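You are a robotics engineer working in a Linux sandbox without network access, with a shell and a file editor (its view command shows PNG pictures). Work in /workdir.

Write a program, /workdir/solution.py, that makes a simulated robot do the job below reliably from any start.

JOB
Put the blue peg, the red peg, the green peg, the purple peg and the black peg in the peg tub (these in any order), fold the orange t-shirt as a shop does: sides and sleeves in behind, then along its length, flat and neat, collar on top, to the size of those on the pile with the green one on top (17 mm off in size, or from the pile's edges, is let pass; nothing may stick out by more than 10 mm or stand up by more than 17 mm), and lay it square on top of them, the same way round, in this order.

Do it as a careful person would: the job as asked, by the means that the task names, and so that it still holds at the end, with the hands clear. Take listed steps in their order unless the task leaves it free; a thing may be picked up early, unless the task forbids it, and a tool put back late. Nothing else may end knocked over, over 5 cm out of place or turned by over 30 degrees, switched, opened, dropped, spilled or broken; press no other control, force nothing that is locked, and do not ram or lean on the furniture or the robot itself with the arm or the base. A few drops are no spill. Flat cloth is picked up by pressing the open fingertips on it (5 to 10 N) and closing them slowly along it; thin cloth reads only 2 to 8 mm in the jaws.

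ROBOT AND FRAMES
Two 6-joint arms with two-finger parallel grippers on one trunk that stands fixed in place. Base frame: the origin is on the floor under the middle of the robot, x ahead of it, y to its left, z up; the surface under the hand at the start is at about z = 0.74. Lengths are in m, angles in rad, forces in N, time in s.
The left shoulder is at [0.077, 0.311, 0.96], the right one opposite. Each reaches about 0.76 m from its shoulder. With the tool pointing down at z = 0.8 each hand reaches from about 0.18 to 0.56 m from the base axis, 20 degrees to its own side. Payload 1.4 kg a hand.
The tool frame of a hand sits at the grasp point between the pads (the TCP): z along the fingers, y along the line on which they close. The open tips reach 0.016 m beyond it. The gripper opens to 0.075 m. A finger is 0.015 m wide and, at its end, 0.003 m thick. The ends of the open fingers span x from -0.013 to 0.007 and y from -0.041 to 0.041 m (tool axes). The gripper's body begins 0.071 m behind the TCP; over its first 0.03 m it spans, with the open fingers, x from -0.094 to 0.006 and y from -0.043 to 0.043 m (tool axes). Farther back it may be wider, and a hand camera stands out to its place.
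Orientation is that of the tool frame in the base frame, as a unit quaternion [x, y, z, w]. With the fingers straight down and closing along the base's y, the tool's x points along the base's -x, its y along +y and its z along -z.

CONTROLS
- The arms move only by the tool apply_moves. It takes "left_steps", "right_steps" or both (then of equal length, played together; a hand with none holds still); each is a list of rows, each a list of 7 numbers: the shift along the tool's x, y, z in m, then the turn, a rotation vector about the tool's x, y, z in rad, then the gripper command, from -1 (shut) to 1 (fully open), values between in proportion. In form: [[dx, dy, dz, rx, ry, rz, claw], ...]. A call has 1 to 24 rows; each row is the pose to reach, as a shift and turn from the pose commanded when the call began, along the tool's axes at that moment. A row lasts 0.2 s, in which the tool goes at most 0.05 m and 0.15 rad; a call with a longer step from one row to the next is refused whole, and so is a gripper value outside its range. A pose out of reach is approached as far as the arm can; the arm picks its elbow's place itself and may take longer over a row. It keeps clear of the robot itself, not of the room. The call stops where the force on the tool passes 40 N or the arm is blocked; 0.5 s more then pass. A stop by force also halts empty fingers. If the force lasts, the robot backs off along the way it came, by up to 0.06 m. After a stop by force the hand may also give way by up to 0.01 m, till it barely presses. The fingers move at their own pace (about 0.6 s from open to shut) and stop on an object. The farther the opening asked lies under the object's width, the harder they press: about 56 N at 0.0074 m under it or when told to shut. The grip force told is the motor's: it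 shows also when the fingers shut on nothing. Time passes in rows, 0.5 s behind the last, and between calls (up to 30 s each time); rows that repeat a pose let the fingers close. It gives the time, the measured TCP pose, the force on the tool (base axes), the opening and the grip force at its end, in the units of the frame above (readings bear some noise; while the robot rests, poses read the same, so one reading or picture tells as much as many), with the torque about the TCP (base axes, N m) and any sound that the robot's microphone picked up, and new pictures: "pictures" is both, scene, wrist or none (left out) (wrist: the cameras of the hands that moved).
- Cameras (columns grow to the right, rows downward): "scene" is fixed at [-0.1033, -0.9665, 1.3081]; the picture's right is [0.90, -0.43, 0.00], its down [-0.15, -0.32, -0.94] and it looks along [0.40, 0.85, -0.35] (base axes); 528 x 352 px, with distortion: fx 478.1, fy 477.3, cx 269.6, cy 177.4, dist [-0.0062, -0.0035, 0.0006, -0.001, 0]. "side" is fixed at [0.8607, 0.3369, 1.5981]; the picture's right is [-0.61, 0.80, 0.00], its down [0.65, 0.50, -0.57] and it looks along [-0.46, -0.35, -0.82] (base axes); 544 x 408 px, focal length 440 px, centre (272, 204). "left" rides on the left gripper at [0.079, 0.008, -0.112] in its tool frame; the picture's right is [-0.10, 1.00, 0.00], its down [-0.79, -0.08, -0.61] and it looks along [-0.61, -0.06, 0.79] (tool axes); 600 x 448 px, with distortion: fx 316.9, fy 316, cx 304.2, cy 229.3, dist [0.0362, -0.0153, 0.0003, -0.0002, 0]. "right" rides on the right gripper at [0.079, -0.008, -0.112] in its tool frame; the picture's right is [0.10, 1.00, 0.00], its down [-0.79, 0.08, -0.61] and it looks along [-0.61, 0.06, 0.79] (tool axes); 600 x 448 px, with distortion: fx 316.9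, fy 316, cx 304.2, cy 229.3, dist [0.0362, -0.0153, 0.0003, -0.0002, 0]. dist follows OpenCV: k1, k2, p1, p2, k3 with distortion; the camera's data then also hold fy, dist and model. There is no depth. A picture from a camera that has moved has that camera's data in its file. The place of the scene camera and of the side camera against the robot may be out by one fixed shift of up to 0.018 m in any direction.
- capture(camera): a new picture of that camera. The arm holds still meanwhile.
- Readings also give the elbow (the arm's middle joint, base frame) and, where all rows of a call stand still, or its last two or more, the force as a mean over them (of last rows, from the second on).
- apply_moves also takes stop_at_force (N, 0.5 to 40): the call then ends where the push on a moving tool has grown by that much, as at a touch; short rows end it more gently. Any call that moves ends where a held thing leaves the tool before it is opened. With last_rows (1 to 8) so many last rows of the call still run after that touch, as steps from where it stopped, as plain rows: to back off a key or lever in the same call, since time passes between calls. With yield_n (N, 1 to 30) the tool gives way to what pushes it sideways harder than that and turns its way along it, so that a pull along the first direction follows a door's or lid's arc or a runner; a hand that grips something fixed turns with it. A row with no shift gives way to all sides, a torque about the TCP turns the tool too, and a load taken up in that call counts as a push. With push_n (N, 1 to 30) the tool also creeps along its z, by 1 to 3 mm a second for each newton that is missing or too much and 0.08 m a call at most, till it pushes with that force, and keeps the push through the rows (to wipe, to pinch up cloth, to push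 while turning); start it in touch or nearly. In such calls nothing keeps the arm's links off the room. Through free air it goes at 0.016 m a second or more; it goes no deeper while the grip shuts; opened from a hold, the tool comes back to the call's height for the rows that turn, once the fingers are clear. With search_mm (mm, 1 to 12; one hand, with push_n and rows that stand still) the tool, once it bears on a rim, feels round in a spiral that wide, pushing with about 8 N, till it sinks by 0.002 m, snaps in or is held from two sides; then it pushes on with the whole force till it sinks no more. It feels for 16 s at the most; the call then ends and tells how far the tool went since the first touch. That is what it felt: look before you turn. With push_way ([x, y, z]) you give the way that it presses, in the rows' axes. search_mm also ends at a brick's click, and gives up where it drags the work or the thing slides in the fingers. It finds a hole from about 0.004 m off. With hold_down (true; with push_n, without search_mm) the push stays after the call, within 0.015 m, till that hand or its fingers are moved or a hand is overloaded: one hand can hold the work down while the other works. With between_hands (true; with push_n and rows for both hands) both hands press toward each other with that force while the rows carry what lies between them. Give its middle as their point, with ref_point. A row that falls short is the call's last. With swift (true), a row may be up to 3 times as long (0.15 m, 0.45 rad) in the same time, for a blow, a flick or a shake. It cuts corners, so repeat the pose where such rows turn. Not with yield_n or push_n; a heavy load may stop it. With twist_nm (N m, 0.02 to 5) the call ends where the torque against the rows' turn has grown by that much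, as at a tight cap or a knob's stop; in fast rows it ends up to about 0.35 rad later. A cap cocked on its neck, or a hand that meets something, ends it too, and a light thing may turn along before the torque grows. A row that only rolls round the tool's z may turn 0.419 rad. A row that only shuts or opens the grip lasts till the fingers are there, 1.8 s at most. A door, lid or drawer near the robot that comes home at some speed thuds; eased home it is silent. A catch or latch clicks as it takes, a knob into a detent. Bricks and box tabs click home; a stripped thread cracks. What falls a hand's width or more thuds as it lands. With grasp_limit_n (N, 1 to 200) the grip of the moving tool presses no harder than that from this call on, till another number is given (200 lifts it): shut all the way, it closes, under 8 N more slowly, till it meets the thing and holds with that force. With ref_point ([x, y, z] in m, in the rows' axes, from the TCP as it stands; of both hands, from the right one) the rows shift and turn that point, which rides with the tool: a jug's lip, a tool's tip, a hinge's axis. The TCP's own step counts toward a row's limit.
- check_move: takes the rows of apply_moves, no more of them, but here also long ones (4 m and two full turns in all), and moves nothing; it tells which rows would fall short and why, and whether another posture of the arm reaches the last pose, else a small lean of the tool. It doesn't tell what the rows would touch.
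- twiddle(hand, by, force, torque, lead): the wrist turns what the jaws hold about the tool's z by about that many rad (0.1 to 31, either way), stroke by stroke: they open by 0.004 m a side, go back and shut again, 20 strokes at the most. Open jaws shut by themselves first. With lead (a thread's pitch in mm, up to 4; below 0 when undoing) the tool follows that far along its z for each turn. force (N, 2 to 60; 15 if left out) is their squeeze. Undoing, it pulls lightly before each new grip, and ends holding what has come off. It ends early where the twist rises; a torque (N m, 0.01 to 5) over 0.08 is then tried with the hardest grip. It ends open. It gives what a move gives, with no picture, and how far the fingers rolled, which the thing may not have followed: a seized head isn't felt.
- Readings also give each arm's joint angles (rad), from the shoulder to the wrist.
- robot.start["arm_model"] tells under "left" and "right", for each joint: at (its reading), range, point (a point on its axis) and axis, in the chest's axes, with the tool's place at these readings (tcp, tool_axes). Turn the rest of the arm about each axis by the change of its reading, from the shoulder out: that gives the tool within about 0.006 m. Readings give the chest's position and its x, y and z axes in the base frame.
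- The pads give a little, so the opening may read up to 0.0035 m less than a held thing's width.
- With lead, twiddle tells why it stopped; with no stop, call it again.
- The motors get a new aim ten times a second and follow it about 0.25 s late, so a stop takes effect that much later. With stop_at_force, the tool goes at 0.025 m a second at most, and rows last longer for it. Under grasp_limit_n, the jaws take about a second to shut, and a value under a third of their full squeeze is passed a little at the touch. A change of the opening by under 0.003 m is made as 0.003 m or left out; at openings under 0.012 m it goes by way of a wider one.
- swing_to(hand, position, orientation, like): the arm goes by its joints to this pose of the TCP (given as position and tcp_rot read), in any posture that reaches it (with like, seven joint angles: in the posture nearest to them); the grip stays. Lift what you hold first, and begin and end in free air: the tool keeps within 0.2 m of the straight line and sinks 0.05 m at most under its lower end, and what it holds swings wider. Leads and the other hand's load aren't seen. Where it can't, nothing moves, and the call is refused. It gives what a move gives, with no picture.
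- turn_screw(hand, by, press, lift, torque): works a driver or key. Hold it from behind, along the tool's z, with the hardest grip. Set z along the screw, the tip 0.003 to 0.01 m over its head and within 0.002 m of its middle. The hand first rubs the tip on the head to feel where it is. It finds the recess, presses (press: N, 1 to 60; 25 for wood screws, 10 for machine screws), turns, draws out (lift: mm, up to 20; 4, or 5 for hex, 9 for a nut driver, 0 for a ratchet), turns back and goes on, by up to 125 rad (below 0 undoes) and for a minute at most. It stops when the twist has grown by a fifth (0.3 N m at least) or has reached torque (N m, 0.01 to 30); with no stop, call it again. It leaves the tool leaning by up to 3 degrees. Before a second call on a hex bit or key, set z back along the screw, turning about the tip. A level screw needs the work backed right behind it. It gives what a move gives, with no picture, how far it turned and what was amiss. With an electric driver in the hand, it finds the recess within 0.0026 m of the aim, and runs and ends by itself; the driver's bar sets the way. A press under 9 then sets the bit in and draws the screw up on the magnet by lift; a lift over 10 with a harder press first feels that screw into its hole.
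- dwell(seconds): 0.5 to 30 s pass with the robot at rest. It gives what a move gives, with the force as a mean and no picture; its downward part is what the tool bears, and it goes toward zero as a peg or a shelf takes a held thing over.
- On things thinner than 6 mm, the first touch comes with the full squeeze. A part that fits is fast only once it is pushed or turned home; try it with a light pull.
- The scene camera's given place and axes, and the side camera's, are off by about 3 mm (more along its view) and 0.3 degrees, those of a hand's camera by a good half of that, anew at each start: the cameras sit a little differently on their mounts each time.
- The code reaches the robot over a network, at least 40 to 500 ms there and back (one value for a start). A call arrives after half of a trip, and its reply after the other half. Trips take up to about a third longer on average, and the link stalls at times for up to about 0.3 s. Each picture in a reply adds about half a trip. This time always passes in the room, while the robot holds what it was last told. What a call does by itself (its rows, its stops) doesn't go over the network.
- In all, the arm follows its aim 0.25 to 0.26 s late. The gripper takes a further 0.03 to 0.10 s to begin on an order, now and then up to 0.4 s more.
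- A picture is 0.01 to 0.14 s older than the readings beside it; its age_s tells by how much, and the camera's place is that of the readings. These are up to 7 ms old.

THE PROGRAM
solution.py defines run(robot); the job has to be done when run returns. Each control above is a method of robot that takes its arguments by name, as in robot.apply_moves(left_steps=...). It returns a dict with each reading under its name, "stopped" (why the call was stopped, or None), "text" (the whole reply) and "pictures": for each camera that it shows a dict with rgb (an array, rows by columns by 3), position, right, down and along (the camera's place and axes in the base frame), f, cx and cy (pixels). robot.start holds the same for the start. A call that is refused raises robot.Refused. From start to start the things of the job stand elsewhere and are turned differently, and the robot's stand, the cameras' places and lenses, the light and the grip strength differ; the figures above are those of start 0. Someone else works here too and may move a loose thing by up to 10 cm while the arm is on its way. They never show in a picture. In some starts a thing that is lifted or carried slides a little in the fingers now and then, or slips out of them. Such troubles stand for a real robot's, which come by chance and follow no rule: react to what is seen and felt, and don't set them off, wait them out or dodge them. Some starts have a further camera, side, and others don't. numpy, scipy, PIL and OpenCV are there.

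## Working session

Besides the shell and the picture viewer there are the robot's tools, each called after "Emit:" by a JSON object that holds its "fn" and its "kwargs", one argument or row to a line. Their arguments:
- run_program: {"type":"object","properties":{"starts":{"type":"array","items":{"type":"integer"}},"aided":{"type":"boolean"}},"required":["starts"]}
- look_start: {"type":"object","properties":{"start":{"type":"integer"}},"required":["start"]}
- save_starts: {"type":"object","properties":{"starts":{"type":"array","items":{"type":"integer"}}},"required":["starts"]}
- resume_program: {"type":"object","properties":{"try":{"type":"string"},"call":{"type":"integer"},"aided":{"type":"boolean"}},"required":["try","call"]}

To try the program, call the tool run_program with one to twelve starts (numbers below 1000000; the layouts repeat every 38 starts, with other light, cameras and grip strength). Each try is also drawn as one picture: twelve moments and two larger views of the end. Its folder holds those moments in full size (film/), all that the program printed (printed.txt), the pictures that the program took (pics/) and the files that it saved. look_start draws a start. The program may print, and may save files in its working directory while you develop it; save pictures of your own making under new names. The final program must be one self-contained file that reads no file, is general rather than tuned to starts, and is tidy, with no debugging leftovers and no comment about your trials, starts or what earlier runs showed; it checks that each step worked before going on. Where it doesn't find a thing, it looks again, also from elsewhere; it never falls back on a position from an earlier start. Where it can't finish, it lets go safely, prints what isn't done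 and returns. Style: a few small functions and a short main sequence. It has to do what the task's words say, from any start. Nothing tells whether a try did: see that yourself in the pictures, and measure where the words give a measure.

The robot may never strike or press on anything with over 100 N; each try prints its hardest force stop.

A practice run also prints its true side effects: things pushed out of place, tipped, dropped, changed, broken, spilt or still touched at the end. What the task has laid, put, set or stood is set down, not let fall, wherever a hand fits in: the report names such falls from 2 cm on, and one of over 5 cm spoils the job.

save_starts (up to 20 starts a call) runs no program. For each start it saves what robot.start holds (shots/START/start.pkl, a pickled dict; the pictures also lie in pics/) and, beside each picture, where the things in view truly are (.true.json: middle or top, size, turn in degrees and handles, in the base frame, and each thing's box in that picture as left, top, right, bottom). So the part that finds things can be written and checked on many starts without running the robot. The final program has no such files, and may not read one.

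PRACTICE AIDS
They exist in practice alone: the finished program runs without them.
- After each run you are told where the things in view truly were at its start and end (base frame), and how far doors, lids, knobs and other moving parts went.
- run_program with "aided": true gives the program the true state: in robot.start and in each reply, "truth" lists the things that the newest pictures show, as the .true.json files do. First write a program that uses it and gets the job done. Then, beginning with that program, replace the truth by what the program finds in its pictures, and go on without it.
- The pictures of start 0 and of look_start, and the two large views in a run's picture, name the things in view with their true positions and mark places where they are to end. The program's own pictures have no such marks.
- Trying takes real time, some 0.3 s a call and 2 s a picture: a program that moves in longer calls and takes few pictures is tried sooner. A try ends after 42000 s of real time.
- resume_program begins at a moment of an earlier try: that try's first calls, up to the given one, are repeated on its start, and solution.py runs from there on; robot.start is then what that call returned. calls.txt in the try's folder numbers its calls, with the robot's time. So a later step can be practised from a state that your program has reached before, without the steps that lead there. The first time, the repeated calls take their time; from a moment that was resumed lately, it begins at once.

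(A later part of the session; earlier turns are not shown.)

```bash
cd /workdir; cat src/c_cloth.py src/d_main.py
```

```text
# ---------------------------------------------------------------- handling cloth

PACKET = np.array([0.229, 0.189])
PILE_TOP = TABLE + 0.042
NARROW = 0.016                                  # with this opening the fingers hide little of a picture
BESIDE = 0.007                                  # how far beside an edge the outer fingertip is set down
THIN, THICK = 0.034, 0.042                      # openings for pinching an edge of the shirt, and the fold across it


def retry(step, times=3):
    """Repeats a step that fails."""
    for _ in range(times - 1):
        try:
            return step()
        except Failed as e:
            note(None, "RETRY", e)
    return step()


def stance(arm, p, yaw, side=0, tilt=0, least=-25):
    """The hand's orientation nearest to a wanted one (in degrees) with which it reaches a place and the air above it."""
    options = [(abs(t - tilt - 1) + 2 * abs(turn) + 1.5 * abs(lean), t, turn, lean)
               for t, turn, lean in product(range(least, 56, 5), (0, -12, 12, -25, 25), (0, -10, 10, -20, 20, -35, 35))]
    for _, t, turn, lean in sorted(options):
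        R = pointing(yaw + rad(turn), rad(t), rad(side + lean))
        if arm.reaches(p, R) and arm.reaches(p + 0.02 * UP - 0.02 * R[:, 2], R):
            return R
    raise Failed(f"the place {np.round(p[:2], 2)} is out of the {arm.name} arm's reach")


def hover(rig, arm, p, R, z):
    """The shirt's outline, taken to lie at the height z, from just above a place that the hand is going to touch."""
    p = p + 0.03 * UP - 0.03 * R[:, 2]
    if box_distance(p[None], *rig.obstacles["tub"])[0] < 0.07:
        p[2] = RIM + 0.018
    rig.go(arm, p, R, OPEN)
    pic = rig.look(arm)
    return pic.ground(pic.cloth, z)


def touch(rig, hands, gap, press, rise):
    """Sets the open fingertips of one hand or both down from a small height and presses them on."""
    for arm, (p, R) in hands.items():
        if np.linalg.norm(arm.goal()[0] - p) > 0.12:
            rig.go(arm, p + (rise + 0.015) * UP - 0.02 * R[:, 2], R, gap)
    for arm, (p, R) in hands.items():
        arm.line(p + rise * UP, R, gap, pace=0.02)
    rig.settle(*hands)
    for arm, (p, R) in hands.items():
        arm.line(p, R, pace=0.008).stay(press=press)
    rig.play()
    for arm in hands:
        note(rig, "touch", arm=arm, snap=len(hands) > 1)


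def holding(arms, least=0.0008):
    return all(least < arm.opening < 0.015 for arm in arms)


def let_go(rig, arms, onward, gap=0.02, sweep=0.025):
    """Opens the fingers and strokes what they held flat."""
    for arm in arms:
        p = arm.goal()[0]
        arm.line(p + 0.004 * onward, gap=gap).line(p + 0.008 * onward).line(p + sweep * onward + 0.006 * UP, pace=0.01)
        arm.line(p + (sweep + 0.005) * onward + 0.04 * UP)
    rig.play()


def put_down(rig):
    """Lowers whatever the hands still hold, and opens them."""
    for arm in rig.arms:
        p = arm.goal()[0]
        if arm.gap == 0 and arm.opening > 0.0008:
            tops = [box[2] for box in rig.obstacles.values() if box[2] < TRAVEL and box_distance(at(p, 0)[None], *box)[0] < 0.03]
            with suppress(Failed):
                arm.line(at(p, max([TABLE, *tops]) + 0.02), pace=0.015)
    rig.play()
    for arm in rig.arms:
        if arm.gap == 0:
            arm.stay(3, gap=0.04)
    rig.play()


def pinch(rig, hands, inward, gap, rise, least):
    """Pinches edges up: one fingertip goes down beside the edge and closes on the other, which holds the cloth.
    Gives how much farther in than meant each hand came down."""
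    across = {arm: at(R[:, 1], 0) * np.sign(R[:, 1] @ inward) for arm, (_, R) in hands.items()}
    inner = {arm: edge + (gap - BESIDE) * across[arm] for arm, (edge, _) in hands.items()}
    touch(rig, {arm: (inner[arm] - gap / 2 * across[arm], hands[arm][1]) for arm in hands}, gap, 4.3, rise)
    deeper = {arm: (arm.pose()[0] - arm.goal()[0]) @ inward for arm in hands}
    for i, width in enumerate([*np.linspace(gap, 0.013, int((gap - 0.013) / 0.007) + 2)[1:], 0, 0, 0]):
        for arm in hands:
            arm.step(inner[arm] - max(width / 2, 0.002) * across[arm], hands[arm][1], width, 4.3 - 0.4 * (i % 2))
    done = rig.play()
    for arm in hands:
        note(rig, "shut", arm=arm, snap=len(hands) > 1)
    if not (done and holding(hands, least)):
        let_go(rig, hands, -inward * done)
        raise Failed("the shirt could not be pinched")
    return deeper


def drag(rig, start, end, spot, z, press, within=0.02):
    """Presses the open fingertips on a spot of a thing and slides that from one pose to another; gives the pose aimed at."""
    arm, turn, options = rig.right, end[2] - start[2], []
    first, last = placed(start, spot, z), placed(end, spot, z)

    def tilts(p, yaw):
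        return [t for t in rad(sorted(range(-25, 56, 5), key=abs))
                if arm.reaches(p, pointing(yaw, t)) and arm.reaches(p + 0.03 * UP, pointing(yaw, t))]

    for off in rad(np.arange(-60, 61, 12)):
        yaw = (arm.bearing(first) + arm.bearing(last) - turn) / 2 + off
        options += [(abs(a) + abs(b) + 0.1 * abs(off), yaw, a, b) for a, b in product(tilts(first, yaw)[:1], tilts(last, yaw + turn)[:1])]
    if abs(turn) > 1 and min(options, default=[1])[0] > 0.6:
        return drag(rig, start, np.r_[end[:2], start[2] + turn / 3], spot, z, press)
    if not options:
        raise Failed(f"the way from {np.round(start[:2], 2)} to {np.round(end[:2], 2)} is out of reach")
    _, yaw, a, b = min(options)
    touch(rig, {arm: (first, pointing(yaw, a))}, OPEN, press, 0.016 if z < TABLE + 0.01 else 0.03)
    target = arm.pose()[0] + last - first
    for s in np.linspace(0, 1, int(max(np.linalg.norm(last - first) / 0.012, abs(turn) / 0.08)) + 2)[1:]:
        arm.step(placed(start + s * (end - start), spot, z), pointing(yaw + 1.025 * s * turn, a + s * (b - a)), press=press)
    arm.stay(press=0.9 * press)
    done = rig.play()
    for _ in range(3):
        note(rig, "dragged", target - arm.pose()[0], arm=arm)
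        short = at(target - arm.pose()[0], 0)
        if not done or np.linalg.norm(short) < within:
            break
        arm.line(arm.goal()[0] + short, press=press, pace=0.008)
        done = rig.play()
    here = at(arm.pose()[0], z)
    arm.line(here).line(here + 0.03 * UP)
    rig.play()
    return end


class Hold:
    """Both hands pinch the end of the folded shirt that lies away from its collar."""

    def __init__(self, rig, pose, outline, gap, offsets=None):
        """With the hands' known offsets the grips are set square to the shirt; without, they follow its edge."""
        self.rig, self.offsets = rig, {}
        end, ahead, hands, grips = np.percentile(outline[:, 0], 3), heading(pose[2]), {}, {}

        def grip(points, side):
            v = edge_at(points, end + 0.05, side) - 0.022
            return median(points[(np.abs(side * points[:, 1] - v) < 0.012) & (np.abs(points[:, 0] - end) < 0.04), 0]), side * v

        for arm in (rig.right, rig.left):
            side = self.side(arm, pose)
            u, v = grip(outline, side)
            p = placed(pose, (u, v), TABLE + 0.005)
            R = self.facing(arm, p + 0.012 * ahead, pose, 4)
            seen = placed(pose, grip(local(pose, hover(rig, arm, p + 0.012 * ahead + 0.006 * UP, R, p[2])), side), p[2])
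            note(rig, "grip", arm.name, np.array([u, v]), "offset", seen - p)
            if np.linalg.norm(seen - p) > 0.04:
                raise Failed("the shirt has moved")
            grips[arm], self.offsets[arm], hands[arm] = (u, side * v), seen - p, (seen, R)
        if offsets:
            along = {arm: (p - offsets[arm]) @ ahead for arm, (p, _) in hands.items()}
            hands = {arm: (p + (np.mean([*along.values()]) - along[arm]) * ahead, R) for arm, (p, R) in hands.items()}
            grips = {arm: (np.mean([u for u, _ in grips.values()]), v) for arm, (_, v) in grips.items()}
        deeper = pinch(rig, hands, ahead, gap, 0.024, 0.002)
        self.grips = {arm: (u + gap - BESIDE + deeper[arm], v) for arm, (u, v) in grips.items()}
        self.u = np.mean([u for u, _ in self.grips.values()])
        note(rig, "deeper", np.array([*deeper.values()]))

    @staticmethod
    def side(arm, frame):
        return arm.side * np.sign(np.cos(frame[2]))

    def facing(self, arm, p, frame, lean):
        """The hand points to the shirt's middle line, leaning out of the other hand's way."""
        side = self.side(arm, frame)
        return stance(arm, p, frame[2] - side * np.pi / 2, side * lean, 25, 25)

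    def poses(self, frame, u, z, slope):
        """The hands' poses at a place along a frame and a height, with the cloth hanging from them at a slope in degrees."""
        cos, sin = heading(rad(slope))[:2]
        places = {arm: placed(frame, (u + (depth - self.u) * cos, self.side(arm, frame) * v), z - (depth - self.u) * sin) + self.offsets[arm]
                  for arm, (depth, v) in self.grips.items()}
        return {arm: (p, self.facing(arm, p, frame, 5 + 17 * cos)) for arm, p in places.items()}

    def reaches(self, frame, *way):
        with suppress(Failed):
            return self.poses(frame, *way)

    def carry(self, frame, *ways, again=True):
        """Takes the hands through some (place along a frame, height, slope)."""
        for way in ways:
            ends = self.poses(frame, *way)
            count = int(max(np.linalg.norm(p - arm.goal()[0]) for arm, (p, _) in ends.items()) / 0.016) + 1
            for arm, (p, R) in ends.items():
                p0, R0 = arm.goal()
                for s in np.arange(1, count + 1) / count:
                    arm.step(p0 + s * (p - p0), blend(R0, R, s))
        done = self.rig.play()
        for arm in self.grips:
            note(self.rig, "carried", done, arm=arm, snap=True)
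        if not holding(self.grips):
            raise Failed("the shirt slipped out of a hand")
        if not done and again:
            self.carry(frame, ways[-1], again=False)

    def lift(self, frame, *way):
        """Lifts the end a little; if it slips, puts it back."""
        low = {arm: arm.goal() for arm in self.grips}
        try:
            self.carry(frame, way)
        except Failed:
            for arm, (p, R) in low.items():
                arm.line(p + 0.005 * UP, R, pace=0.015)
            let_go(self.rig, self.grips, -heading(frame[2]))
            raise


# ---------------------------------------------------------------- folding the shirt

ALONG, LINES = (0.02, 0.34), (0.084, 0.085)     # the side folds: distances from the hem, and from the middle line
RIM_POINTS = np.vstack([np.linspace(a, b, int(np.linalg.norm(b - a) / 0.005) + 2) for a, b in zip(OUTLINE, np.roll(OUTLINE, -1, 0))])


def see_shirt(rig, shirt, known):
    """The shirt's pose, found by a known part of its outline, and its whole outline in that frame."""
    rig.park(rig.left)
    for _ in range(3):
        pics = [rig.overlook(rig.right, placed(shirt, (0.22, 0.11 * side)), 0.39, -side * rad(75), NARROW) for side in (1, -1)]
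        points = merged(*(pic.ground(pic.cloth, TABLE + 0.004) for pic in pics), shirt)
        before, shirt = shirt, align(known, points, shirt)
        note(rig, "shirt", shirt, shirt - before, pics=pics)
        if np.linalg.norm(shirt[:2] - before[:2]) < 0.04:
            break
    return shirt, local(shirt, points)


def bring_near(rig, shirt, outline, edge, too_far):
    """Slides the shirt, as far as there is room, till it is within easy reach; gives its new pose, or None if it stays."""
    rim = placed(shirt, outline[::15])
    hem = min(rim[:, 0])

    def room(shift):
        return min(box_distance(rim + shift, *rig.obstacles[name]).min() for name in ("pile", "tub"))

    def cost(shift):
        overhang = max(min(edge + 0.01, hem), 0.25) - hem - shift[0]
        return (max(too_far(shift), 0) + 0.2 * np.linalg.norm(shift) + 0.015 * shift.any()
                + 3 * max(overhang, 0) + 3 * max(least - room(shift), 0))

    least = min(0.04, room(0))
    shift = min((np.array([x, y, 0]) / 100 for x, y in product(range(-12, 10), range(-14, 21))), key=cost)
    note(rig, "slide", shift, "edge", edge, "room", room(0), room(shift), "far", too_far(0 * shift), too_far(shift))
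    if not shift.any():
        return None
    right, left = edge_at(outline, 0.13, -1), edge_at(outline, 0.13, 1)
    way = local((0, 0, shirt[2]), shift / np.linalg.norm(shift))
    lead = min(0.15, ((left + right) / 2 - 0.06) / (abs(way[1]) + 1e-6))
    return drag(rig, shirt, shirt + shift, (0.23, 0.4 * (left - right)) + lead * way, CLOTH, 3.0)


def fold_corner(rig, shirt, side, guess, corner, lines, least):
    """Pinches the outline near a guess and lays it over the fold line, as the given corner of the open shirt or as it lies."""
    arm, inward = rig.right, -side * heading(shirt[2] + np.pi / 2)
    outward, within, along, lands, slack = ((135, 0.04, 0.02, 0.02, 0.01) if guess[0] < 0.07 else
                                            (76, 0.035 if corner is None else 0.07, -0.003, -0.011, 0.006))
    guess = placed(shirt, np.multiply(guess, [1, side]), CLOTH)
    points = hover(rig, arm, guess, stance(arm, guess + 0.015 * inward, shirt[2], -4 * side), CLOTH)
    points = points[np.linalg.norm(points - guess, axis=1) < within]
    if len(points) < 10:
        raise Failed("a corner of the shirt is not where it should be")
    seen = points[np.argsort(points @ heading(shirt[2] + side * rad(outward)))[-3:]].mean(0)
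    corner = local(shirt, seen) * [1, side] if corner is None else corner
    line = np.interp(corner[0], ALONG, lines)
    note(rig, "corner", side, corner, "line", line, "off", local(shirt, seen) - local(shirt, guess))
    place = at(seen, TABLE + 0.002) + along * heading(shirt[2])
    R0 = stance(arm, place + 0.012 * inward, shirt[2], -4 * side)
    pinch(rig, {arm: (place, R0)}, inward, THIN, 0.016, least)
    start, flap = arm.goal()[0], max(corner[1] + BESIDE - THIN - line, 0.015)
    end = placed(shirt, (corner[0] + lands, side * (line - flap + slack)), TABLE + (0.02 if side > 0 and flap > 0.1 else 0.012))
    R1 = stance(arm, end, shirt[2], 15 * side)
    for a in np.linspace(0, np.pi, int(np.linalg.norm(end - start) / 0.015) + 2)[1:]:
        share = 0.3 * (1 - np.cos(a)) + 0.4 * a / np.pi
        arm.line(start + share * (end - start) + 0.7 * flap * np.sin(a) * UP, blend(R0, R1, share))
    if not rig.play() and holding([arm]):
        arm.line(end, R1, pace=0.015)
        rig.play()
    note(rig, "laid", arm=arm)
    let_go(rig, [arm], inward)


def sticking_out(outline, side, lines):
    """What is left to fold on one side, as (where it lies, which corner of the open shirt it is, if known)."""
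    points = outline * [1, side]
    out = points[points[:, 1] > np.interp(points[:, 0], ALONG, lines) + 0.03]
    sleeve = out[out[:, 0] > 0.2]
    if len(out) < 15:
        return []
    if (np.linalg.norm(out - HALF[0], axis=1) < 0.015).any() and (sleeve[:, 1] > 0.22).any():
        return [(HALF[0], HALF[0]), ((0.295, 0.245), HALF[3])]
< truncated lines 303-332 >
...ine in it."""
    stations = np.array([0.04, 0.13, 0.22, 0.31, 0.39])
    right, left = (np.array([edge_at(outline, u, side) for u in stations]) for side in (-1, 1))
    slope, middle = np.polyfit(stations, (left - right) / 2, 1)
    note(None, "strip", right, left, "length", np.percentile(outline[:, 0], [3, 99.5]))
    return np.r_[placed(shirt, (0, middle))[:2], shirt[2] + slope], local((0, middle, slope), outline)


def fold_length(rig, strip, outline, edge):
    """Lifts the hem with both hands, which draws the shirt nearer, and lays it on the shoulders; gives the packet's rough pose."""
    fold = max(edge + 0.04, 0.27)
    moved = bring_near(rig, strip, outline, edge, lambda shift: rig.left.span((fold + 0.17, strip[1] + shift[1] + 0.07)) - 0.58)

    def take():
        pose, rim = centred(*see_shirt(rig, strip if moved is None else moved, outline))
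        hold = Hold(rig, pose, rim, THIN)
        hold.lift(pose, hold.u + 0.015, TABLE + 0.07, 60)
        return pose, rim, hold

    strip, outline, hold = retry(take)
    back = hold.u + fold - 0.04 - strip[0]
    hold.carry(strip, (back, TABLE + 0.27, 85))
    hold.carry(strip, (back + 0.015, TABLE + 0.19, 95), (back + 0.08, TABLE + 0.168, 115), (back + 0.14, TABLE + 0.12, 140))
    pic = rig.look(rig.right)
    guess = np.r_[placed(strip, (fold - 0.21 - strip[0], -0.008))[:2], strip[2]]
    points = pic.ground(pic.cloth, TABLE + 0.004) - hold.offsets[rig.right]
    collar = outline[(outline[:, 0] > 0.41) & (np.abs(outline[:, 1]) < 0.07)]
    base = align(collar, points[local(guess, points)[:, 0] > 0.36], guess, 0.013)
    note(rig, "base", local(guess, placed(base, (0.4, 0))) - (0.4, 0), base[2] - guess[2], pics=[pic])
    end = 0.445 - hold.u
    hold.carry(np.r_[placed(base, (0, 0.009))[:2], base[2]], (end - 0.02, TABLE + 0.055, 165), (end, TABLE + 0.025, 180))
    rig.settle(*rig.arms, within=0.004)
    let_go(rig, rig.arms, heading(base[2]))
    return np.r_[placed(base, (0.34, 0))[:2], base[2]]


def fold_shirt(rig, shirt):
    """Folds the sides in and the hem up; gives the folded shirt's pose and the table's near edge."""
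    find_pile(rig, placed(shirt, [(0.17, -0.42), (0.17, -0.55), (0.0, -0.45), (0.33, -0.45)]))
    shirt, outline = see_shirt(rig, shirt, RIM_POINTS)
    edge = table_edge(rig.overlook(rig.right, shirt, 0.35, rad(-80)), shirt)
    for side in (-1, 1):
        shirt, outline = fold_side(rig, shirt, outline, side, edge)
    save(rig, "strip", shirt=shirt, outline=outline, edge=edge)
    packet, size, _ = see_packet(rig, fold_length(rig, shirt, outline, edge), TABLE)
    if np.abs(size - PACKET).max() > 0.04:
        raise Failed(f"the folded shirt measures {np.round(size, 3)} m")
    return packet, edge


# ---------------------------------------------------------------- onto the pile

AROUND = np.array([[0, 0.2, 0], [0, -0.2, 0], [0.15, 0, 0]])


def find_pile(rig, places):
    """The pose of the pile's top shirt, from straight above it."""
    def see(pic):
        patch = max(pic.blobs("green", 1500), key=len, default=None)
        if patch is not None and see_pile(pic) is None:
            pic = rig.overlook(rig.right, pic.ground(patch, PILE_TOP).mean(0), 0.4, -np.pi / 2, NARROW)
        return see_pile(pic)

    rig.obstacles.pop("pile", None)
    pile = search(rig, rig.right, "pile with the green t-shirt", see, places)
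    again = see_pile(rig.overlook(rig.right, pile, 0.4, pile[2] - np.pi / 2, NARROW))
    pile = pile if again is None else again
    rig.obstacles["pile"] = pile, PACKET, PILE_TOP
    note(rig, "pile", pile, truth="green")
    return pile


def see_packet(rig, guess, z):
    """Pose (middle, heading to the collar), size and outline of the folded shirt that lies on the height z."""
    rig.park(rig.left)
    for _ in range(3):
        pic = rig.overlook(rig.right, guess, 0.355 + z - TABLE, wrap(guess[2], np.pi) + (np.pi / 2 if z == TABLE else -np.pi / 2), NARROW)
        if len(pic.cloth) < 100:
            pic = search(rig, rig.right, "folded shirt", lambda pic: pic if len(pic.cloth) > 100 else None, guess + AROUND)
        box = fit_box(pic, pic.cloth[::2], z + np.array([0.004, 0.016]))
        points = pic.ground(pic.cloth, z + 0.012)
        before, (guess, size) = guess, frame_round(points, guess[2] + wrap(box[0][2] - guess[2], np.pi / 2))
        note(rig, "packet", guess, size, "fit", box[1], box[2], pics=[pic], truth="orange")
        if np.linalg.norm(guess[:2] - before[:2]) < 0.025:
            break
    return guess, size, local(guess, points)


def move_to(rig, see, pose, goal, z, press):
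    """Slides a folded thing, with the fingertips pressed on it at the height z, till it is seen near a goal."""
    for attempt in range(4):
        way, turn = local(goal, pose), abs(pose[2] - goal[2])
        if np.linalg.norm(way) < 0.02 + 0.004 * attempt and turn < 0.2 + 0.03 * attempt:
            return pose
        lead = 0.04 * (z > TABLE + 0.03 and np.linalg.norm(way) > 0.1)
        pose = see(drag(rig, pose, goal, -lead * way / np.linalg.norm(way), z, press))
    if np.linalg.norm(pose[:2] - goal[:2]) > 0.04 or abs(pose[2] - goal[2]) > rad(22):
        raise Failed(f"a folded shirt could not be slid to {np.round(goal[:2], 2)}")
    return pose


BENDS = np.arange(-3, 3.1, 0.75)[:, None]       # curvatures along which two fingertips can steer the pile
STRIDES = 0.012 * np.arange(45)
SIDES = np.array([1, -1j])[:, None, None]       # which way its near and its left side are pushed; the plane is taken as complex
SPOTS = -SIDES * (PACKET[:, None, None] / 2 + 0.013j * BENDS)        # where they are pushed for each bend


def arcs(arm, place, yaw, edge, spare):
    """Where pushes take the pile, by side, bend and stride: its places (NaN if out of reach) and headings."""
    yaw = np.asarray(yaw)[..., None, None, None] + BENDS * STRIDES * np.abs(SIDES)
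    ahead = SIDES * np.exp(1j * yaw)
    place = np.asarray(place)[..., None, None, None] + STRIDES[1] * (np.cumsum(ahead, -1) - ahead)
    spot = place + SPOTS * np.exp(1j * yaw)
    out, camera = spot - complex(*arm.points[0, :2]), spot - 0.2 * ahead
    fits = np.abs(out) + spare < 0.505 + 0.175 * np.maximum(np.cos(np.angle(out / ahead)), -0.3)
    fits &= (spot.real - spare > edge + 0.04) & ((camera.real - spare > 0.2) | (camera.imag + spare < -0.56))
    return np.where(np.logical_and.accumulate(fits, -1) | (STRIDES == 0), place, np.nan), yaw


def steer(arm, pile, home, edge):
    """The first of the two pushes that take the pile nearest to its home: its way, its spot and the pile's poses."""
    def miss(place, yaw):
        return np.hypot(np.abs(place - complex(*home[:2])), 0.1 * (yaw - home[2]))

    places, yaws = arcs(arm, complex(*pile[:2]), pile[2], edge, 0)
    effort = (0.01 + 0.1 * SIDES.real + 0.005 * BENDS ** 2) * STRIDES
    cost = miss(*arcs(arm, places, yaws, edge, 0.035)) + 1.5 * effort + 0.004 * (STRIDES > 0)
    cost = np.nan_to_num(cost, nan=9).min((3, 4, 5)) + effort + (STRIDES < 0.02)
    side, bend, last = np.unravel_index(cost.argmin(), cost.shape)
    path = np.c_[places[side, bend].real, places[side, bend].imag, yaws[side, bend]][:min(last + 1, 18)]
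    if cost.min() < miss(complex(*pile[:2]), pile[2]):
        return SIDES[side, 0, 0], SPOTS[side, bend, 0], path
    return None


def push(rig, way, spot, path):
    """Pushes a side of the pile with the open fingertips, as far along a path as the hand gets; gives the pose aimed at."""
    arm = rig.right
    rig.obstacles.pop("pile", None)

    def poses(flip, tilt):
        stops = [(path[0], spot - 0.05 * way, 0.03), (path[0], spot - 0.025 * way, 0), *((pose, spot - 0.004 * way, 0) for pose in path)]
        hands = [(placed(pose, (c.real, c.imag), TABLE + 0.0065 + 0.0001 * abs(tilt) + up), pointing(pose[2] + np.angle(flip * way), rad(tilt)))
                 for pose, c, up in stops]
        return list(takewhile(lambda hand: arm.reaches(*hand), hands))

    hands = max(poses(-1, -22), poses(-1, -30), poses(-1, -15), poses(1, 45), key=len)
    note(rig, "push", np.angle(way), np.array([spot.real, spot.imag]), path[0], "to", path[max(len(hands) - 3, 0)], "of", len(path), len(hands) - 2)
    if len(hands) < 4:
        return path[0]
    rig.go(arm, *hands[0], OPEN)
    arm.line(*hands[1], pace=0.015)
    rig.settle(arm, within=0.003)
    rise = 0.0
    for i, (p, R) in enumerate(hands[2:]):
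        arm.line(p + rise * UP, R, pace=0.015)
        if i % 3 == 0 or i == len(hands) - 3:
            if not rig.play():
                break
            note(rig, "leg", rise, arm=arm)
            rise = np.clip(rise + 0.7 * (p[2] - arm.pose()[0][2]), -0.007, 0.01)
    note(rig, "pushed", arm=arm, snap=True)
    arm.line(at(arm.pose()[0], p[2] + 0.012) - 0.025 * heading(path[i, 2] + np.angle(way)))
    rig.play()
    return path[i]


def push_back(rig, see, pile, home, edge):
    """Pushes the pile back to where it lay; gives its pose."""
    for attempt in range(8):
        note(rig, "home", local(pile, home), np.degrees(pile[2] - home[2]))
        there = np.linalg.norm(pile[:2] - home[:2]) < 0.016 + 0.002 * attempt and abs(pile[2] - home[2]) < 0.3
        plan = None if there else steer(rig.right, pile, home, edge)
        if plan is None:
            break
        pile = see(push(rig, *plan))
    return pile


def work_places(rig, edge):
    """Poses side by side for the folded shirt, turned round, and for the pile, in which both hands reach them."""
    def cost(p):
        room = box_distance(at(p, TABLE)[None], *rig.obstacles["tub"])[0]
        return p[0] - p[1] + 5 * max(0.16 - room, 0) + 5 * max(rig.right.span(p) - 0.46, 0)

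    x, y = min(np.array(list(product(max(edge + 0.1, 0.335) + np.arange(0, 0.06, 0.01), np.arange(-0.2, 0.01, 0.01)))), key=cost)
    return np.array([x, y, np.pi]), np.array([max(edge + 0.105, 0.385), y - 0.228, 0.05])


def pile_offsets(rig, pile):
    """How far each hand has to go from where it reckons, to put its corner of the shirt on the pile's corner."""
    offsets = {}
    for arm in rig.arms:
        p = placed(pile, (-0.09, arm.side * 0.07), PILE_TOP + 0.035)
        rig.go(arm, p, stance(arm, p, pile[2] - arm.side * np.pi / 2, arm.side * 15, 25, 25), OPEN)
        pic = rig.look(arm)
        points = local(pile, pic.ground(max(pic.blobs("green", 1500), key=len, default=[]), TABLE + 0.03))
        u = median(points[(np.abs(arm.side * points[:, 1] - 0.06) < 0.015) & (points[:, 0] < -0.07), 0])
        offsets[arm] = np.array([u + 0.108, arm.side * (edge_at(points, -0.06, arm.side) - 0.09)])
        note(rig, "probe", arm.name, offsets[arm])
        if np.linalg.norm(offsets[arm]) > 0.04:
            raise Failed("the pile has moved")
    common = np.mean([u for u, _ in offsets.values()])
    return {arm: placed((0, 0, pile[2]), (0.5 * u + 0.35 * common - 0.0007 * arm.side - 0.002, v + 0.003 * arm.side - 0.0035), 0)
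            for arm, (u, v) in offsets.items()}


def lay_on_pile(rig, packet, pile, offsets):
    """Lifts the folded shirt by its fold and lays it on the pile, collar end first."""
    def take():
        pose, size, outline = see_packet(rig, packet, TABLE)
        hold = Hold(rig, pose, outline, THICK, offsets)
        hold.lift(pose, hold.u + 0.003, TABLE + 0.05, 30)
        return pose, size[0] / 2, hold

    packet, half, hold = retry(take)
    hang = half - hold.u + 0.005
    top = PILE_TOP + hang + 0.03
    hold.carry(packet, (-0.02, top, 90))
    hold.offsets = offsets
    far = next((u for u in half + np.arange(0.04, -0.2, -0.02) if hold.reaches(pile, u, top, 80)), 0)
    note(rig, "far", far - half)
    hold.carry(pile, (far, top, 80), (far - 0.01, top - 0.055, 75))
    hold.carry(pile, (half - 0.07, PILE_TOP + 0.6 * hang, 50), (hold.u + 0.03, PILE_TOP + 0.05, 20))
    hold.offsets[rig.left] += 0.006 * UP        # the left arm sags at this reach
    hold.carry(pile, (hold.u, PILE_TOP + 0.022, 0))
    rig.settle(*rig.arms)
    note(rig, "down", arm=rig.left)
    note(rig, "down", arm=rig.right)
    let_go(rig, rig.arms, -heading(pile[2]), 0.025, 0.04)


def stack(rig, packet, edge):
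    """Brings the pile within reach of both hands, lays the folded shirt over onto it, and pushes it back."""
    turned, near = work_places(rig, edge)
    packet = move_to(rig, lambda guess: see_packet(rig, guess, TABLE)[0], packet, turned, TABLE + 0.015, 5.5)
    home = pile = find_pile(rig, [rig.obstacles["pile"][0]])

    def see(guess):
        return see_packet(rig, guess, PILE_TOP)[0] if covered else find_pile(rig, [guess, home])

    covered = False
    try:
        pile = move_to(rig, see, pile, near, PILE_TOP - 0.003, 6.5)
        try:
            offsets = pile_offsets(rig, pile)
        except Failed:
            rig.park(rig.left)
            pile = move_to(rig, see, see(pile), near, PILE_TOP - 0.003, 6.5)
            offsets = pile_offsets(rig, pile)
        save(rig, "near", packet=packet, pile=pile, home=home)
        lay_on_pile(rig, packet, pile, offsets)
        covered = True
        packet, size, outline = see_packet(rig, pile, PILE_TOP)
        note(rig, "LAID", local(pile, packet), np.degrees(packet[2] - pile[2]), size)
        save(rig, "laid", packet=packet, pile=pile, home=home)
        note_side(rig, pile)
        if np.linalg.norm([*local(pile, packet), 0.1 * (packet[2] - pile[2])]) > 0.003:
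            drag(rig, packet, pile, (0, 0), PILE_TOP + 0.012, 1.5 + 2 * (start_no() % 2), 0.002)
            packet, size, outline = see_packet(rig, pile, PILE_TOP)
            note(rig, "SQUARED", local(pile, packet), np.degrees(packet[2] - pile[2]), size)
            note_side(rig, pile)
    finally:
        put_down(rig)
        rig.park(rig.left)
        end = push_back(rig, see, pile if covered else see(pile), home, edge)
    edges = np.abs(np.percentile(local(pile, placed(packet, outline)), [1, 99], axis=0)) - PACKET / 2
    if max(np.abs(edges).max(), np.abs(size - PACKET).max()) > 0.017:
        raise Failed(f"the shirt measures {np.round(size, 3)} m and lies up to {np.abs(edges).max():.3f} m off the pile's edges")
    if np.linalg.norm(end[:2] - home[:2]) > 0.05 or abs(end[2] - home[2]) > rad(30):
        raise Failed("the pile is not back in its place")


# ---------------------------------------------------------------- the job

def run(robot):
    rig = Rig(robot)
    to_do = ["put the pegs in the tub", "fold the t-shirt", "lay it square on the pile"]
    try:
        rig.park(rig.left)
        shirt = find_shirt(rig)
        clear_pegs(rig, shirt)
        to_do.pop(0)
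        packet, edge = fold_shirt(rig, shirt)
        save(rig, "packet", packet=packet, edge=edge)
        to_do.pop(0)
        stack(rig, packet, edge)
    except (Failed, robot.Refused) as reason:
        note(rig, "NOT DONE", to_do, reason)
        print(f"Not done: {'; '.join(to_do)} ({reason}).")
    with suppress(Failed, robot.Refused):
        put_down(rig)
        for arm in rig.arms:
            rig.park(arm)
```

```bash
cd /workdir; sed -n 225,270p src/c_cloth.py; echo ------; cat src/c_pegs.py
```

```text
def see_shirt(rig, shirt, known):
    """The shirt's pose, found by a known part of its outline, and its whole outline in that frame."""
    rig.park(rig.left)
    for _ in range(3):
        pics = [rig.overlook(rig.right, placed(shirt, (0.22, 0.11 * side)), 0.39, -side * rad(75), NARROW) for side in (1, -1)]
        points = merged(*(pic.ground(pic.cloth, TABLE + 0.004) for pic in pics), shirt)
        before, shirt = shirt, align(known, points, shirt)
        note(rig, "shirt", shirt, shirt - before, pics=pics)
        if np.linalg.norm(shirt[:2] - before[:2]) < 0.04:
            break
    return shirt, local(shirt, points)


def bring_near(rig, shirt, outline, edge, too_far):
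    """Slides the shirt, as far as there is room, till it is within easy reach; gives its new pose, or None if it stays."""
    rim = placed(shirt, outline[::15])
    hem = min(rim[:, 0])

    def room(shift):
        return min(box_distance(rim + shift, *rig.obstacles[name]).min() for name in ("pile", "tub"))

    def cost(shift):
        overhang = max(min(edge + 0.01, hem), 0.25) - hem - shift[0]
        return (max(too_far(shift), 0) + 0.2 * np.linalg.norm(shift) + 0.015 * shift.any()
                + 3 * max(overhang, 0) + 3 * max(least - room(shift), 0))

    least = min(0.04, room(0))
    shift = min((np.array([x, y, 0]) / 100 for x, y in product(range(-12, 10), range(-14, 21))), key=cost)
    note(rig, "slide", shift, "edge", edge, "room", room(0), room(shift), "far", too_far(0 * shift), too_far(shift))
    if not shift.any():
        return None
    right, left = edge_at(outline, 0.13, -1), edge_at(outline, 0.13, 1)
    way = local((0, 0, shirt[2]), shift / np.linalg.norm(shift))
    lead = min(0.15, ((left + right) / 2 - 0.06) / (abs(way[1]) + 1e-6))
    return drag(rig, shirt, shirt + shift, (0.23, 0.4 * (left - right)) + lead * way, CLOTH, 3.0)


def fold_corner(rig, shirt, side, guess, corner, lines, least):
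    """Pinches the outline near a guess and lays it over the fold line, as the given corner of the open shirt or as it lies."""
    arm, inward = rig.right, -side * heading(shirt[2] + np.pi / 2)
    outward, within, along, lands, slack = ((135, 0.04, 0.02, 0.02, 0.01) if guess[0] < 0.07 else
                                            (76, 0.035 if corner is None else 0.07, -0.003, -0.011, 0.006))
    guess = placed(shirt, np.multiply(guess, [1, side]), CLOTH)
    points = hover(rig, arm, guess, stance(arm, guess + 0.015 * inward, shirt[2], -4 * side), CLOTH)
------


# ---------------------------------------------------------------- finding the things

def find_shirt(rig):
    """The pose of the open shirt; its outline also serves to calibrate both arms."""
    pics = []
    for place, yaw in (((0.42, -0.25), 90), ((0.45, -0.25), -70), ((0.45, 0.0), 70), ((0.55, -0.5), -90)):
        pics.append(rig.overlook(rig.right, place, 0.4, rad(yaw)))
        shirt, score = match_shirt(pics)
        if score > 0.55 and len(pics) > 1:
            break
    if score < 0.45:
        raise Failed("the orange t-shirt was not found")
    rig.obstacles["beyond the table"] = (0.5, shirt[1] + 1.22, 0), (2.0, 1.0), 2.0
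    views = {rig.right: ((0.0, -0.12, 0.3, -80), (0.32, -0.22, 0.23, -10), (0.36, 0.15, 0.28, 30), (0.03, 0.12, 0.24, 50)),
             rig.left: ((0.22, 0.05, 0.4, -90), (0.03, 0.14, 0.23, -60), (0.32, 0.2, 0.24, -40), (0.25, 0.15, 0.35, 20),
                        (0.03, 0.1, 0.3, -130))}
    for arm in (rig.right, rig.left):
        pics = [pic for pic in pics if pic.arm is arm]
        pics += [rig.overlook(arm, placed(shirt, (u, v)), height, rad(yaw)) for u, v, height, yaw in views[arm]]
        fitted, error = calibrate(arm, pics, shirt)
        note(rig, "found", arm.name, fitted, "err", error, "offs", np.degrees(arm.errors[:6]), arm.errors[6:9], arm.errors[12:])
        shirt = fitted if arm is rig.right else shirt
        rig.park(arm)
    return shirt


def search(rig, arm, name, see, places):
    """Looks over one place after another, and then again from another side, till a thing is seen."""
    for yaw, place in product((90, -30), places):
        found = see(rig.overlook(arm, place, 0.4, rad(yaw) * np.sign(arm.bearing(place) + 0.3)))
        if found is not None:
            return found
    raise Failed(f"the {name} was not found")


# ---------------------------------------------------------------- the pegs

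COLOURS = ["blue", "red", "green", "purple", "black"]
SLOTS = [(-0.02, 0), (0.02, 0), (-0.015, 1), (0.015, 1), (0.0, 2)]      # off the tub's middle, and the layer
LEFT = [(0.08, 0.35), (0.3, 0.36), (0.08, 0.5), (0.08, 0.15), (0.33, 0.52), (0.33, 0.15)]     # places to search, from the hem


def cheapest(options, fits, what):
    """The cheapest of some (cost, position, orientation) that fits."""
    for _, p, R in sorted(options, key=lambda o: o[0]):
        if fits(p, R):
            return p, R
    raise Failed(f"{what} is out of reach")


def mouth(p, R):
    """The place over the tub's rim from which the hand goes down to p."""
    return at(p, RIM + 0.02) - 0.008 * at(R[:, 2], 0)


def tub_pose(arm, tub, slot, axis=None):
    """The hand's pose for setting a peg, whose axis in the hand is given, down in a slot of the tub."""
    fingers = np.array([[x, y * (0.016 + 0.28 * s), -s] for s in np.arange(0, 0.09, 0.01) for x in (0.009, -0.01 - 0.9 * s) for y in (-1, 1)])
    options, out = [], arm.bearing(tub)
    for turn, tilt in product(rad(np.arange(-40, 41, 10)), rad(np.arange(0, 56, 5))):
        R = pointing(out + turn, tilt)
        slant = 0.0 if axis is None else abs(R[2] @ axis)
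        ends = np.outer([-1, 1], R[:, 0] * PEG[0] / 2 / np.linalg.norm(R[:2, 0]))
        for along, share, lift in product((0, 0.007, 0.014), (1, 0.7), (0, 0.008, 0.016, 0.03)):
            p = placed((*tub[:2], out + turn), (along, share * slot[0]), TABLE + 0.009 + 0.015 * slot[1] + slant * PEG[0] / 2 + lift)
            low = p + fingers @ R.T
            room = 0.058 - np.abs(local(tub, np.vstack([low[low[:, 2] < RIM], p + ends, mouth(p, R) + ends]))).max()
            if room > 0.003:
                options.append((lift + 0.03 * slant + 0.01 * abs(tilt - 0.3) + 0.005 * abs(turn) + 0.02 * (1 - share)
                                + 3 * max(0.013 - room, 0), p, R))
    return cheapest(options, lambda p, R: arm.reaches(p, R) and arm.reaches(mouth(p, R), R), "the tub")


def peg_pose(arm, peg, tilt):
    """The hand's pose for taking a peg across its width, with about the given tilt."""
    options = [(abs(t - tilt) + 2 * abs(side) + 0.1 * abs(wrap(yaw - arm.bearing(peg))), at(peg, TABLE + 0.006 + 0.005 * abs(t)), pointing(yaw, t, side))
               for yaw, t, side in product((peg[2], peg[2] + np.pi), rad(np.arange(-35, 41, 5)), rad(np.arange(-30, 31, 10)))]
    return cheapest(options, lambda p, R: arm.reaches(p, R) and arm.reaches(p + 0.024 * UP, R), "a peg")


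def take_peg(rig, arm, colour, peg, tilt):
    """Takes a peg after a close look; gives its axis in the hand, or None if it is not held."""
    for _ in range(3):
        R = peg_pose(arm, peg, tilt)[1]
        before, peg = peg, see_peg(rig.overlook(arm, peg, 0.235, angle(-R[:, 0])), colour)
        note(rig, colour, before, peg)
        if peg is None:
            return None
        if np.linalg.norm(peg[:2] - before[:2]) < 0.02:
            break
    p, R = peg_pose(arm, peg, tilt)
    rig.go(arm, p + 0.024 * UP, R, 0.046)
    rig.settle(arm, within=0.003)
    arm.line(p, pace=0.008).stay().stay(4, gap=0.0)
    rig.play()
    note(rig, "grip", arm=arm)
    arm.line(arm.goal()[0] + 0.025 * UP).line(arm.above(*arm.goal()))
    rig.play()
    return R.T @ heading(peg[2]) if 0.01 < arm.opening < 0.03 else None


def see_tub_again(rig, arm, tub, places):
    """The tub's pose from close by."""
    for _ in range(3):
        before, tub = tub, see_tub(rig.overlook(arm, tub, 0.27, arm.bearing(tub)))
        note(rig, "tub", before, tub, arm=arm)
        if tub is None:
            tub = search(rig, arm, "peg tub", see_tub, [before, *places])
        rig.obstacles["tub"] = tub, TUB, RIM
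        if np.linalg.norm(tub[:2] - before[:2]) < 0.025:
            break
    return tub


def put_peg(rig, arm, slot, axis, places):
    """Sets the held peg down in the tub; tells whether it stayed in the hand till then."""
    for attempt in range(3):
        tub = see_tub_again(rig, arm, rig.obstacles["tub"][0], places)
        p, R = tub_pose(arm, tub, (slot[0] / (1 + attempt), slot[1]), axis)
        if arm.opening < 0.01:
            return False
        arm.swing(arm.above(p, R), R).line(mouth(p, R))
        if rig.settle(arm, within=0.003):
            arm.line(p, pace=0.012).stay()
            rig.play()
        note(rig, "down", p, arm=arm)
        held, inside = arm.opening > 0.01, np.linalg.norm(arm.pose()[0] - p) < 0.022 + 0.008 * attempt
        if inside:
            arm.stay(3, gap=max(arm.opening, 0.015) + 0.009)
        arm.line(mouth(p, R), R, pace=0.02).line(arm.above(p, R))
        rig.play()
        if inside:
            return held
    raise Failed("a peg could not be lowered into the tub")


def clear_pegs(rig, shirt):
    """Puts every peg that lies on the table in the tub."""
    arm, places = rig.left, placed(shirt, LEFT)
    rig.obstacles["tub"] = search(rig, arm, "peg tub", see_tub, places[1:]), TUB, RIM
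    left, known, tries = set(COLOURS), {}, dict.fromkeys(COLOURS, 0)

    def see_pegs(pic):
        eye = pic.place()[0]
        for colour, peg in ((colour, see_peg(pic, colour)) for colour in COLOURS):
            if peg is not None:
                sight = at(peg, TABLE) + np.outer([0, 0.02, 0.04], eye - at(peg, TABLE)) / (eye[2] - TABLE)
                if box_distance(sight, *rig.obstacles["tub"]).min() > 0.003:
                    known[colour] = peg
        return known or None

    while left:
        if not known:
            search(rig, arm, " and the ".join(f"{colour} peg" for colour in left), see_pegs, places)
        left |= set(known)
        tub, slot = rig.obstacles["tub"][0], SLOTS[-len(left)]
        colour = min(known, key=lambda c: (tries[c], np.linalg.norm(known[c][:2] - tub[:2])))
        tries[colour] += 1
        if tries[colour] > 5:
            raise Failed(f"not in the tub: {', '.join(left)}")
        axis = take_peg(rig, arm, colour, known.pop(colour), np.arccos(-tub_pose(arm, tub, slot)[1][2, 2]) / tries[colour])
        if axis is not None and put_peg(rig, arm, slot, axis, places):
            left.remove(colour)
        arm.gap = OPEN
        if not left:
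            see_pegs(rig.overlook(arm, tub, 0.4, -np.pi / 2))
            left = set(known)
    rig.park(arm)
```

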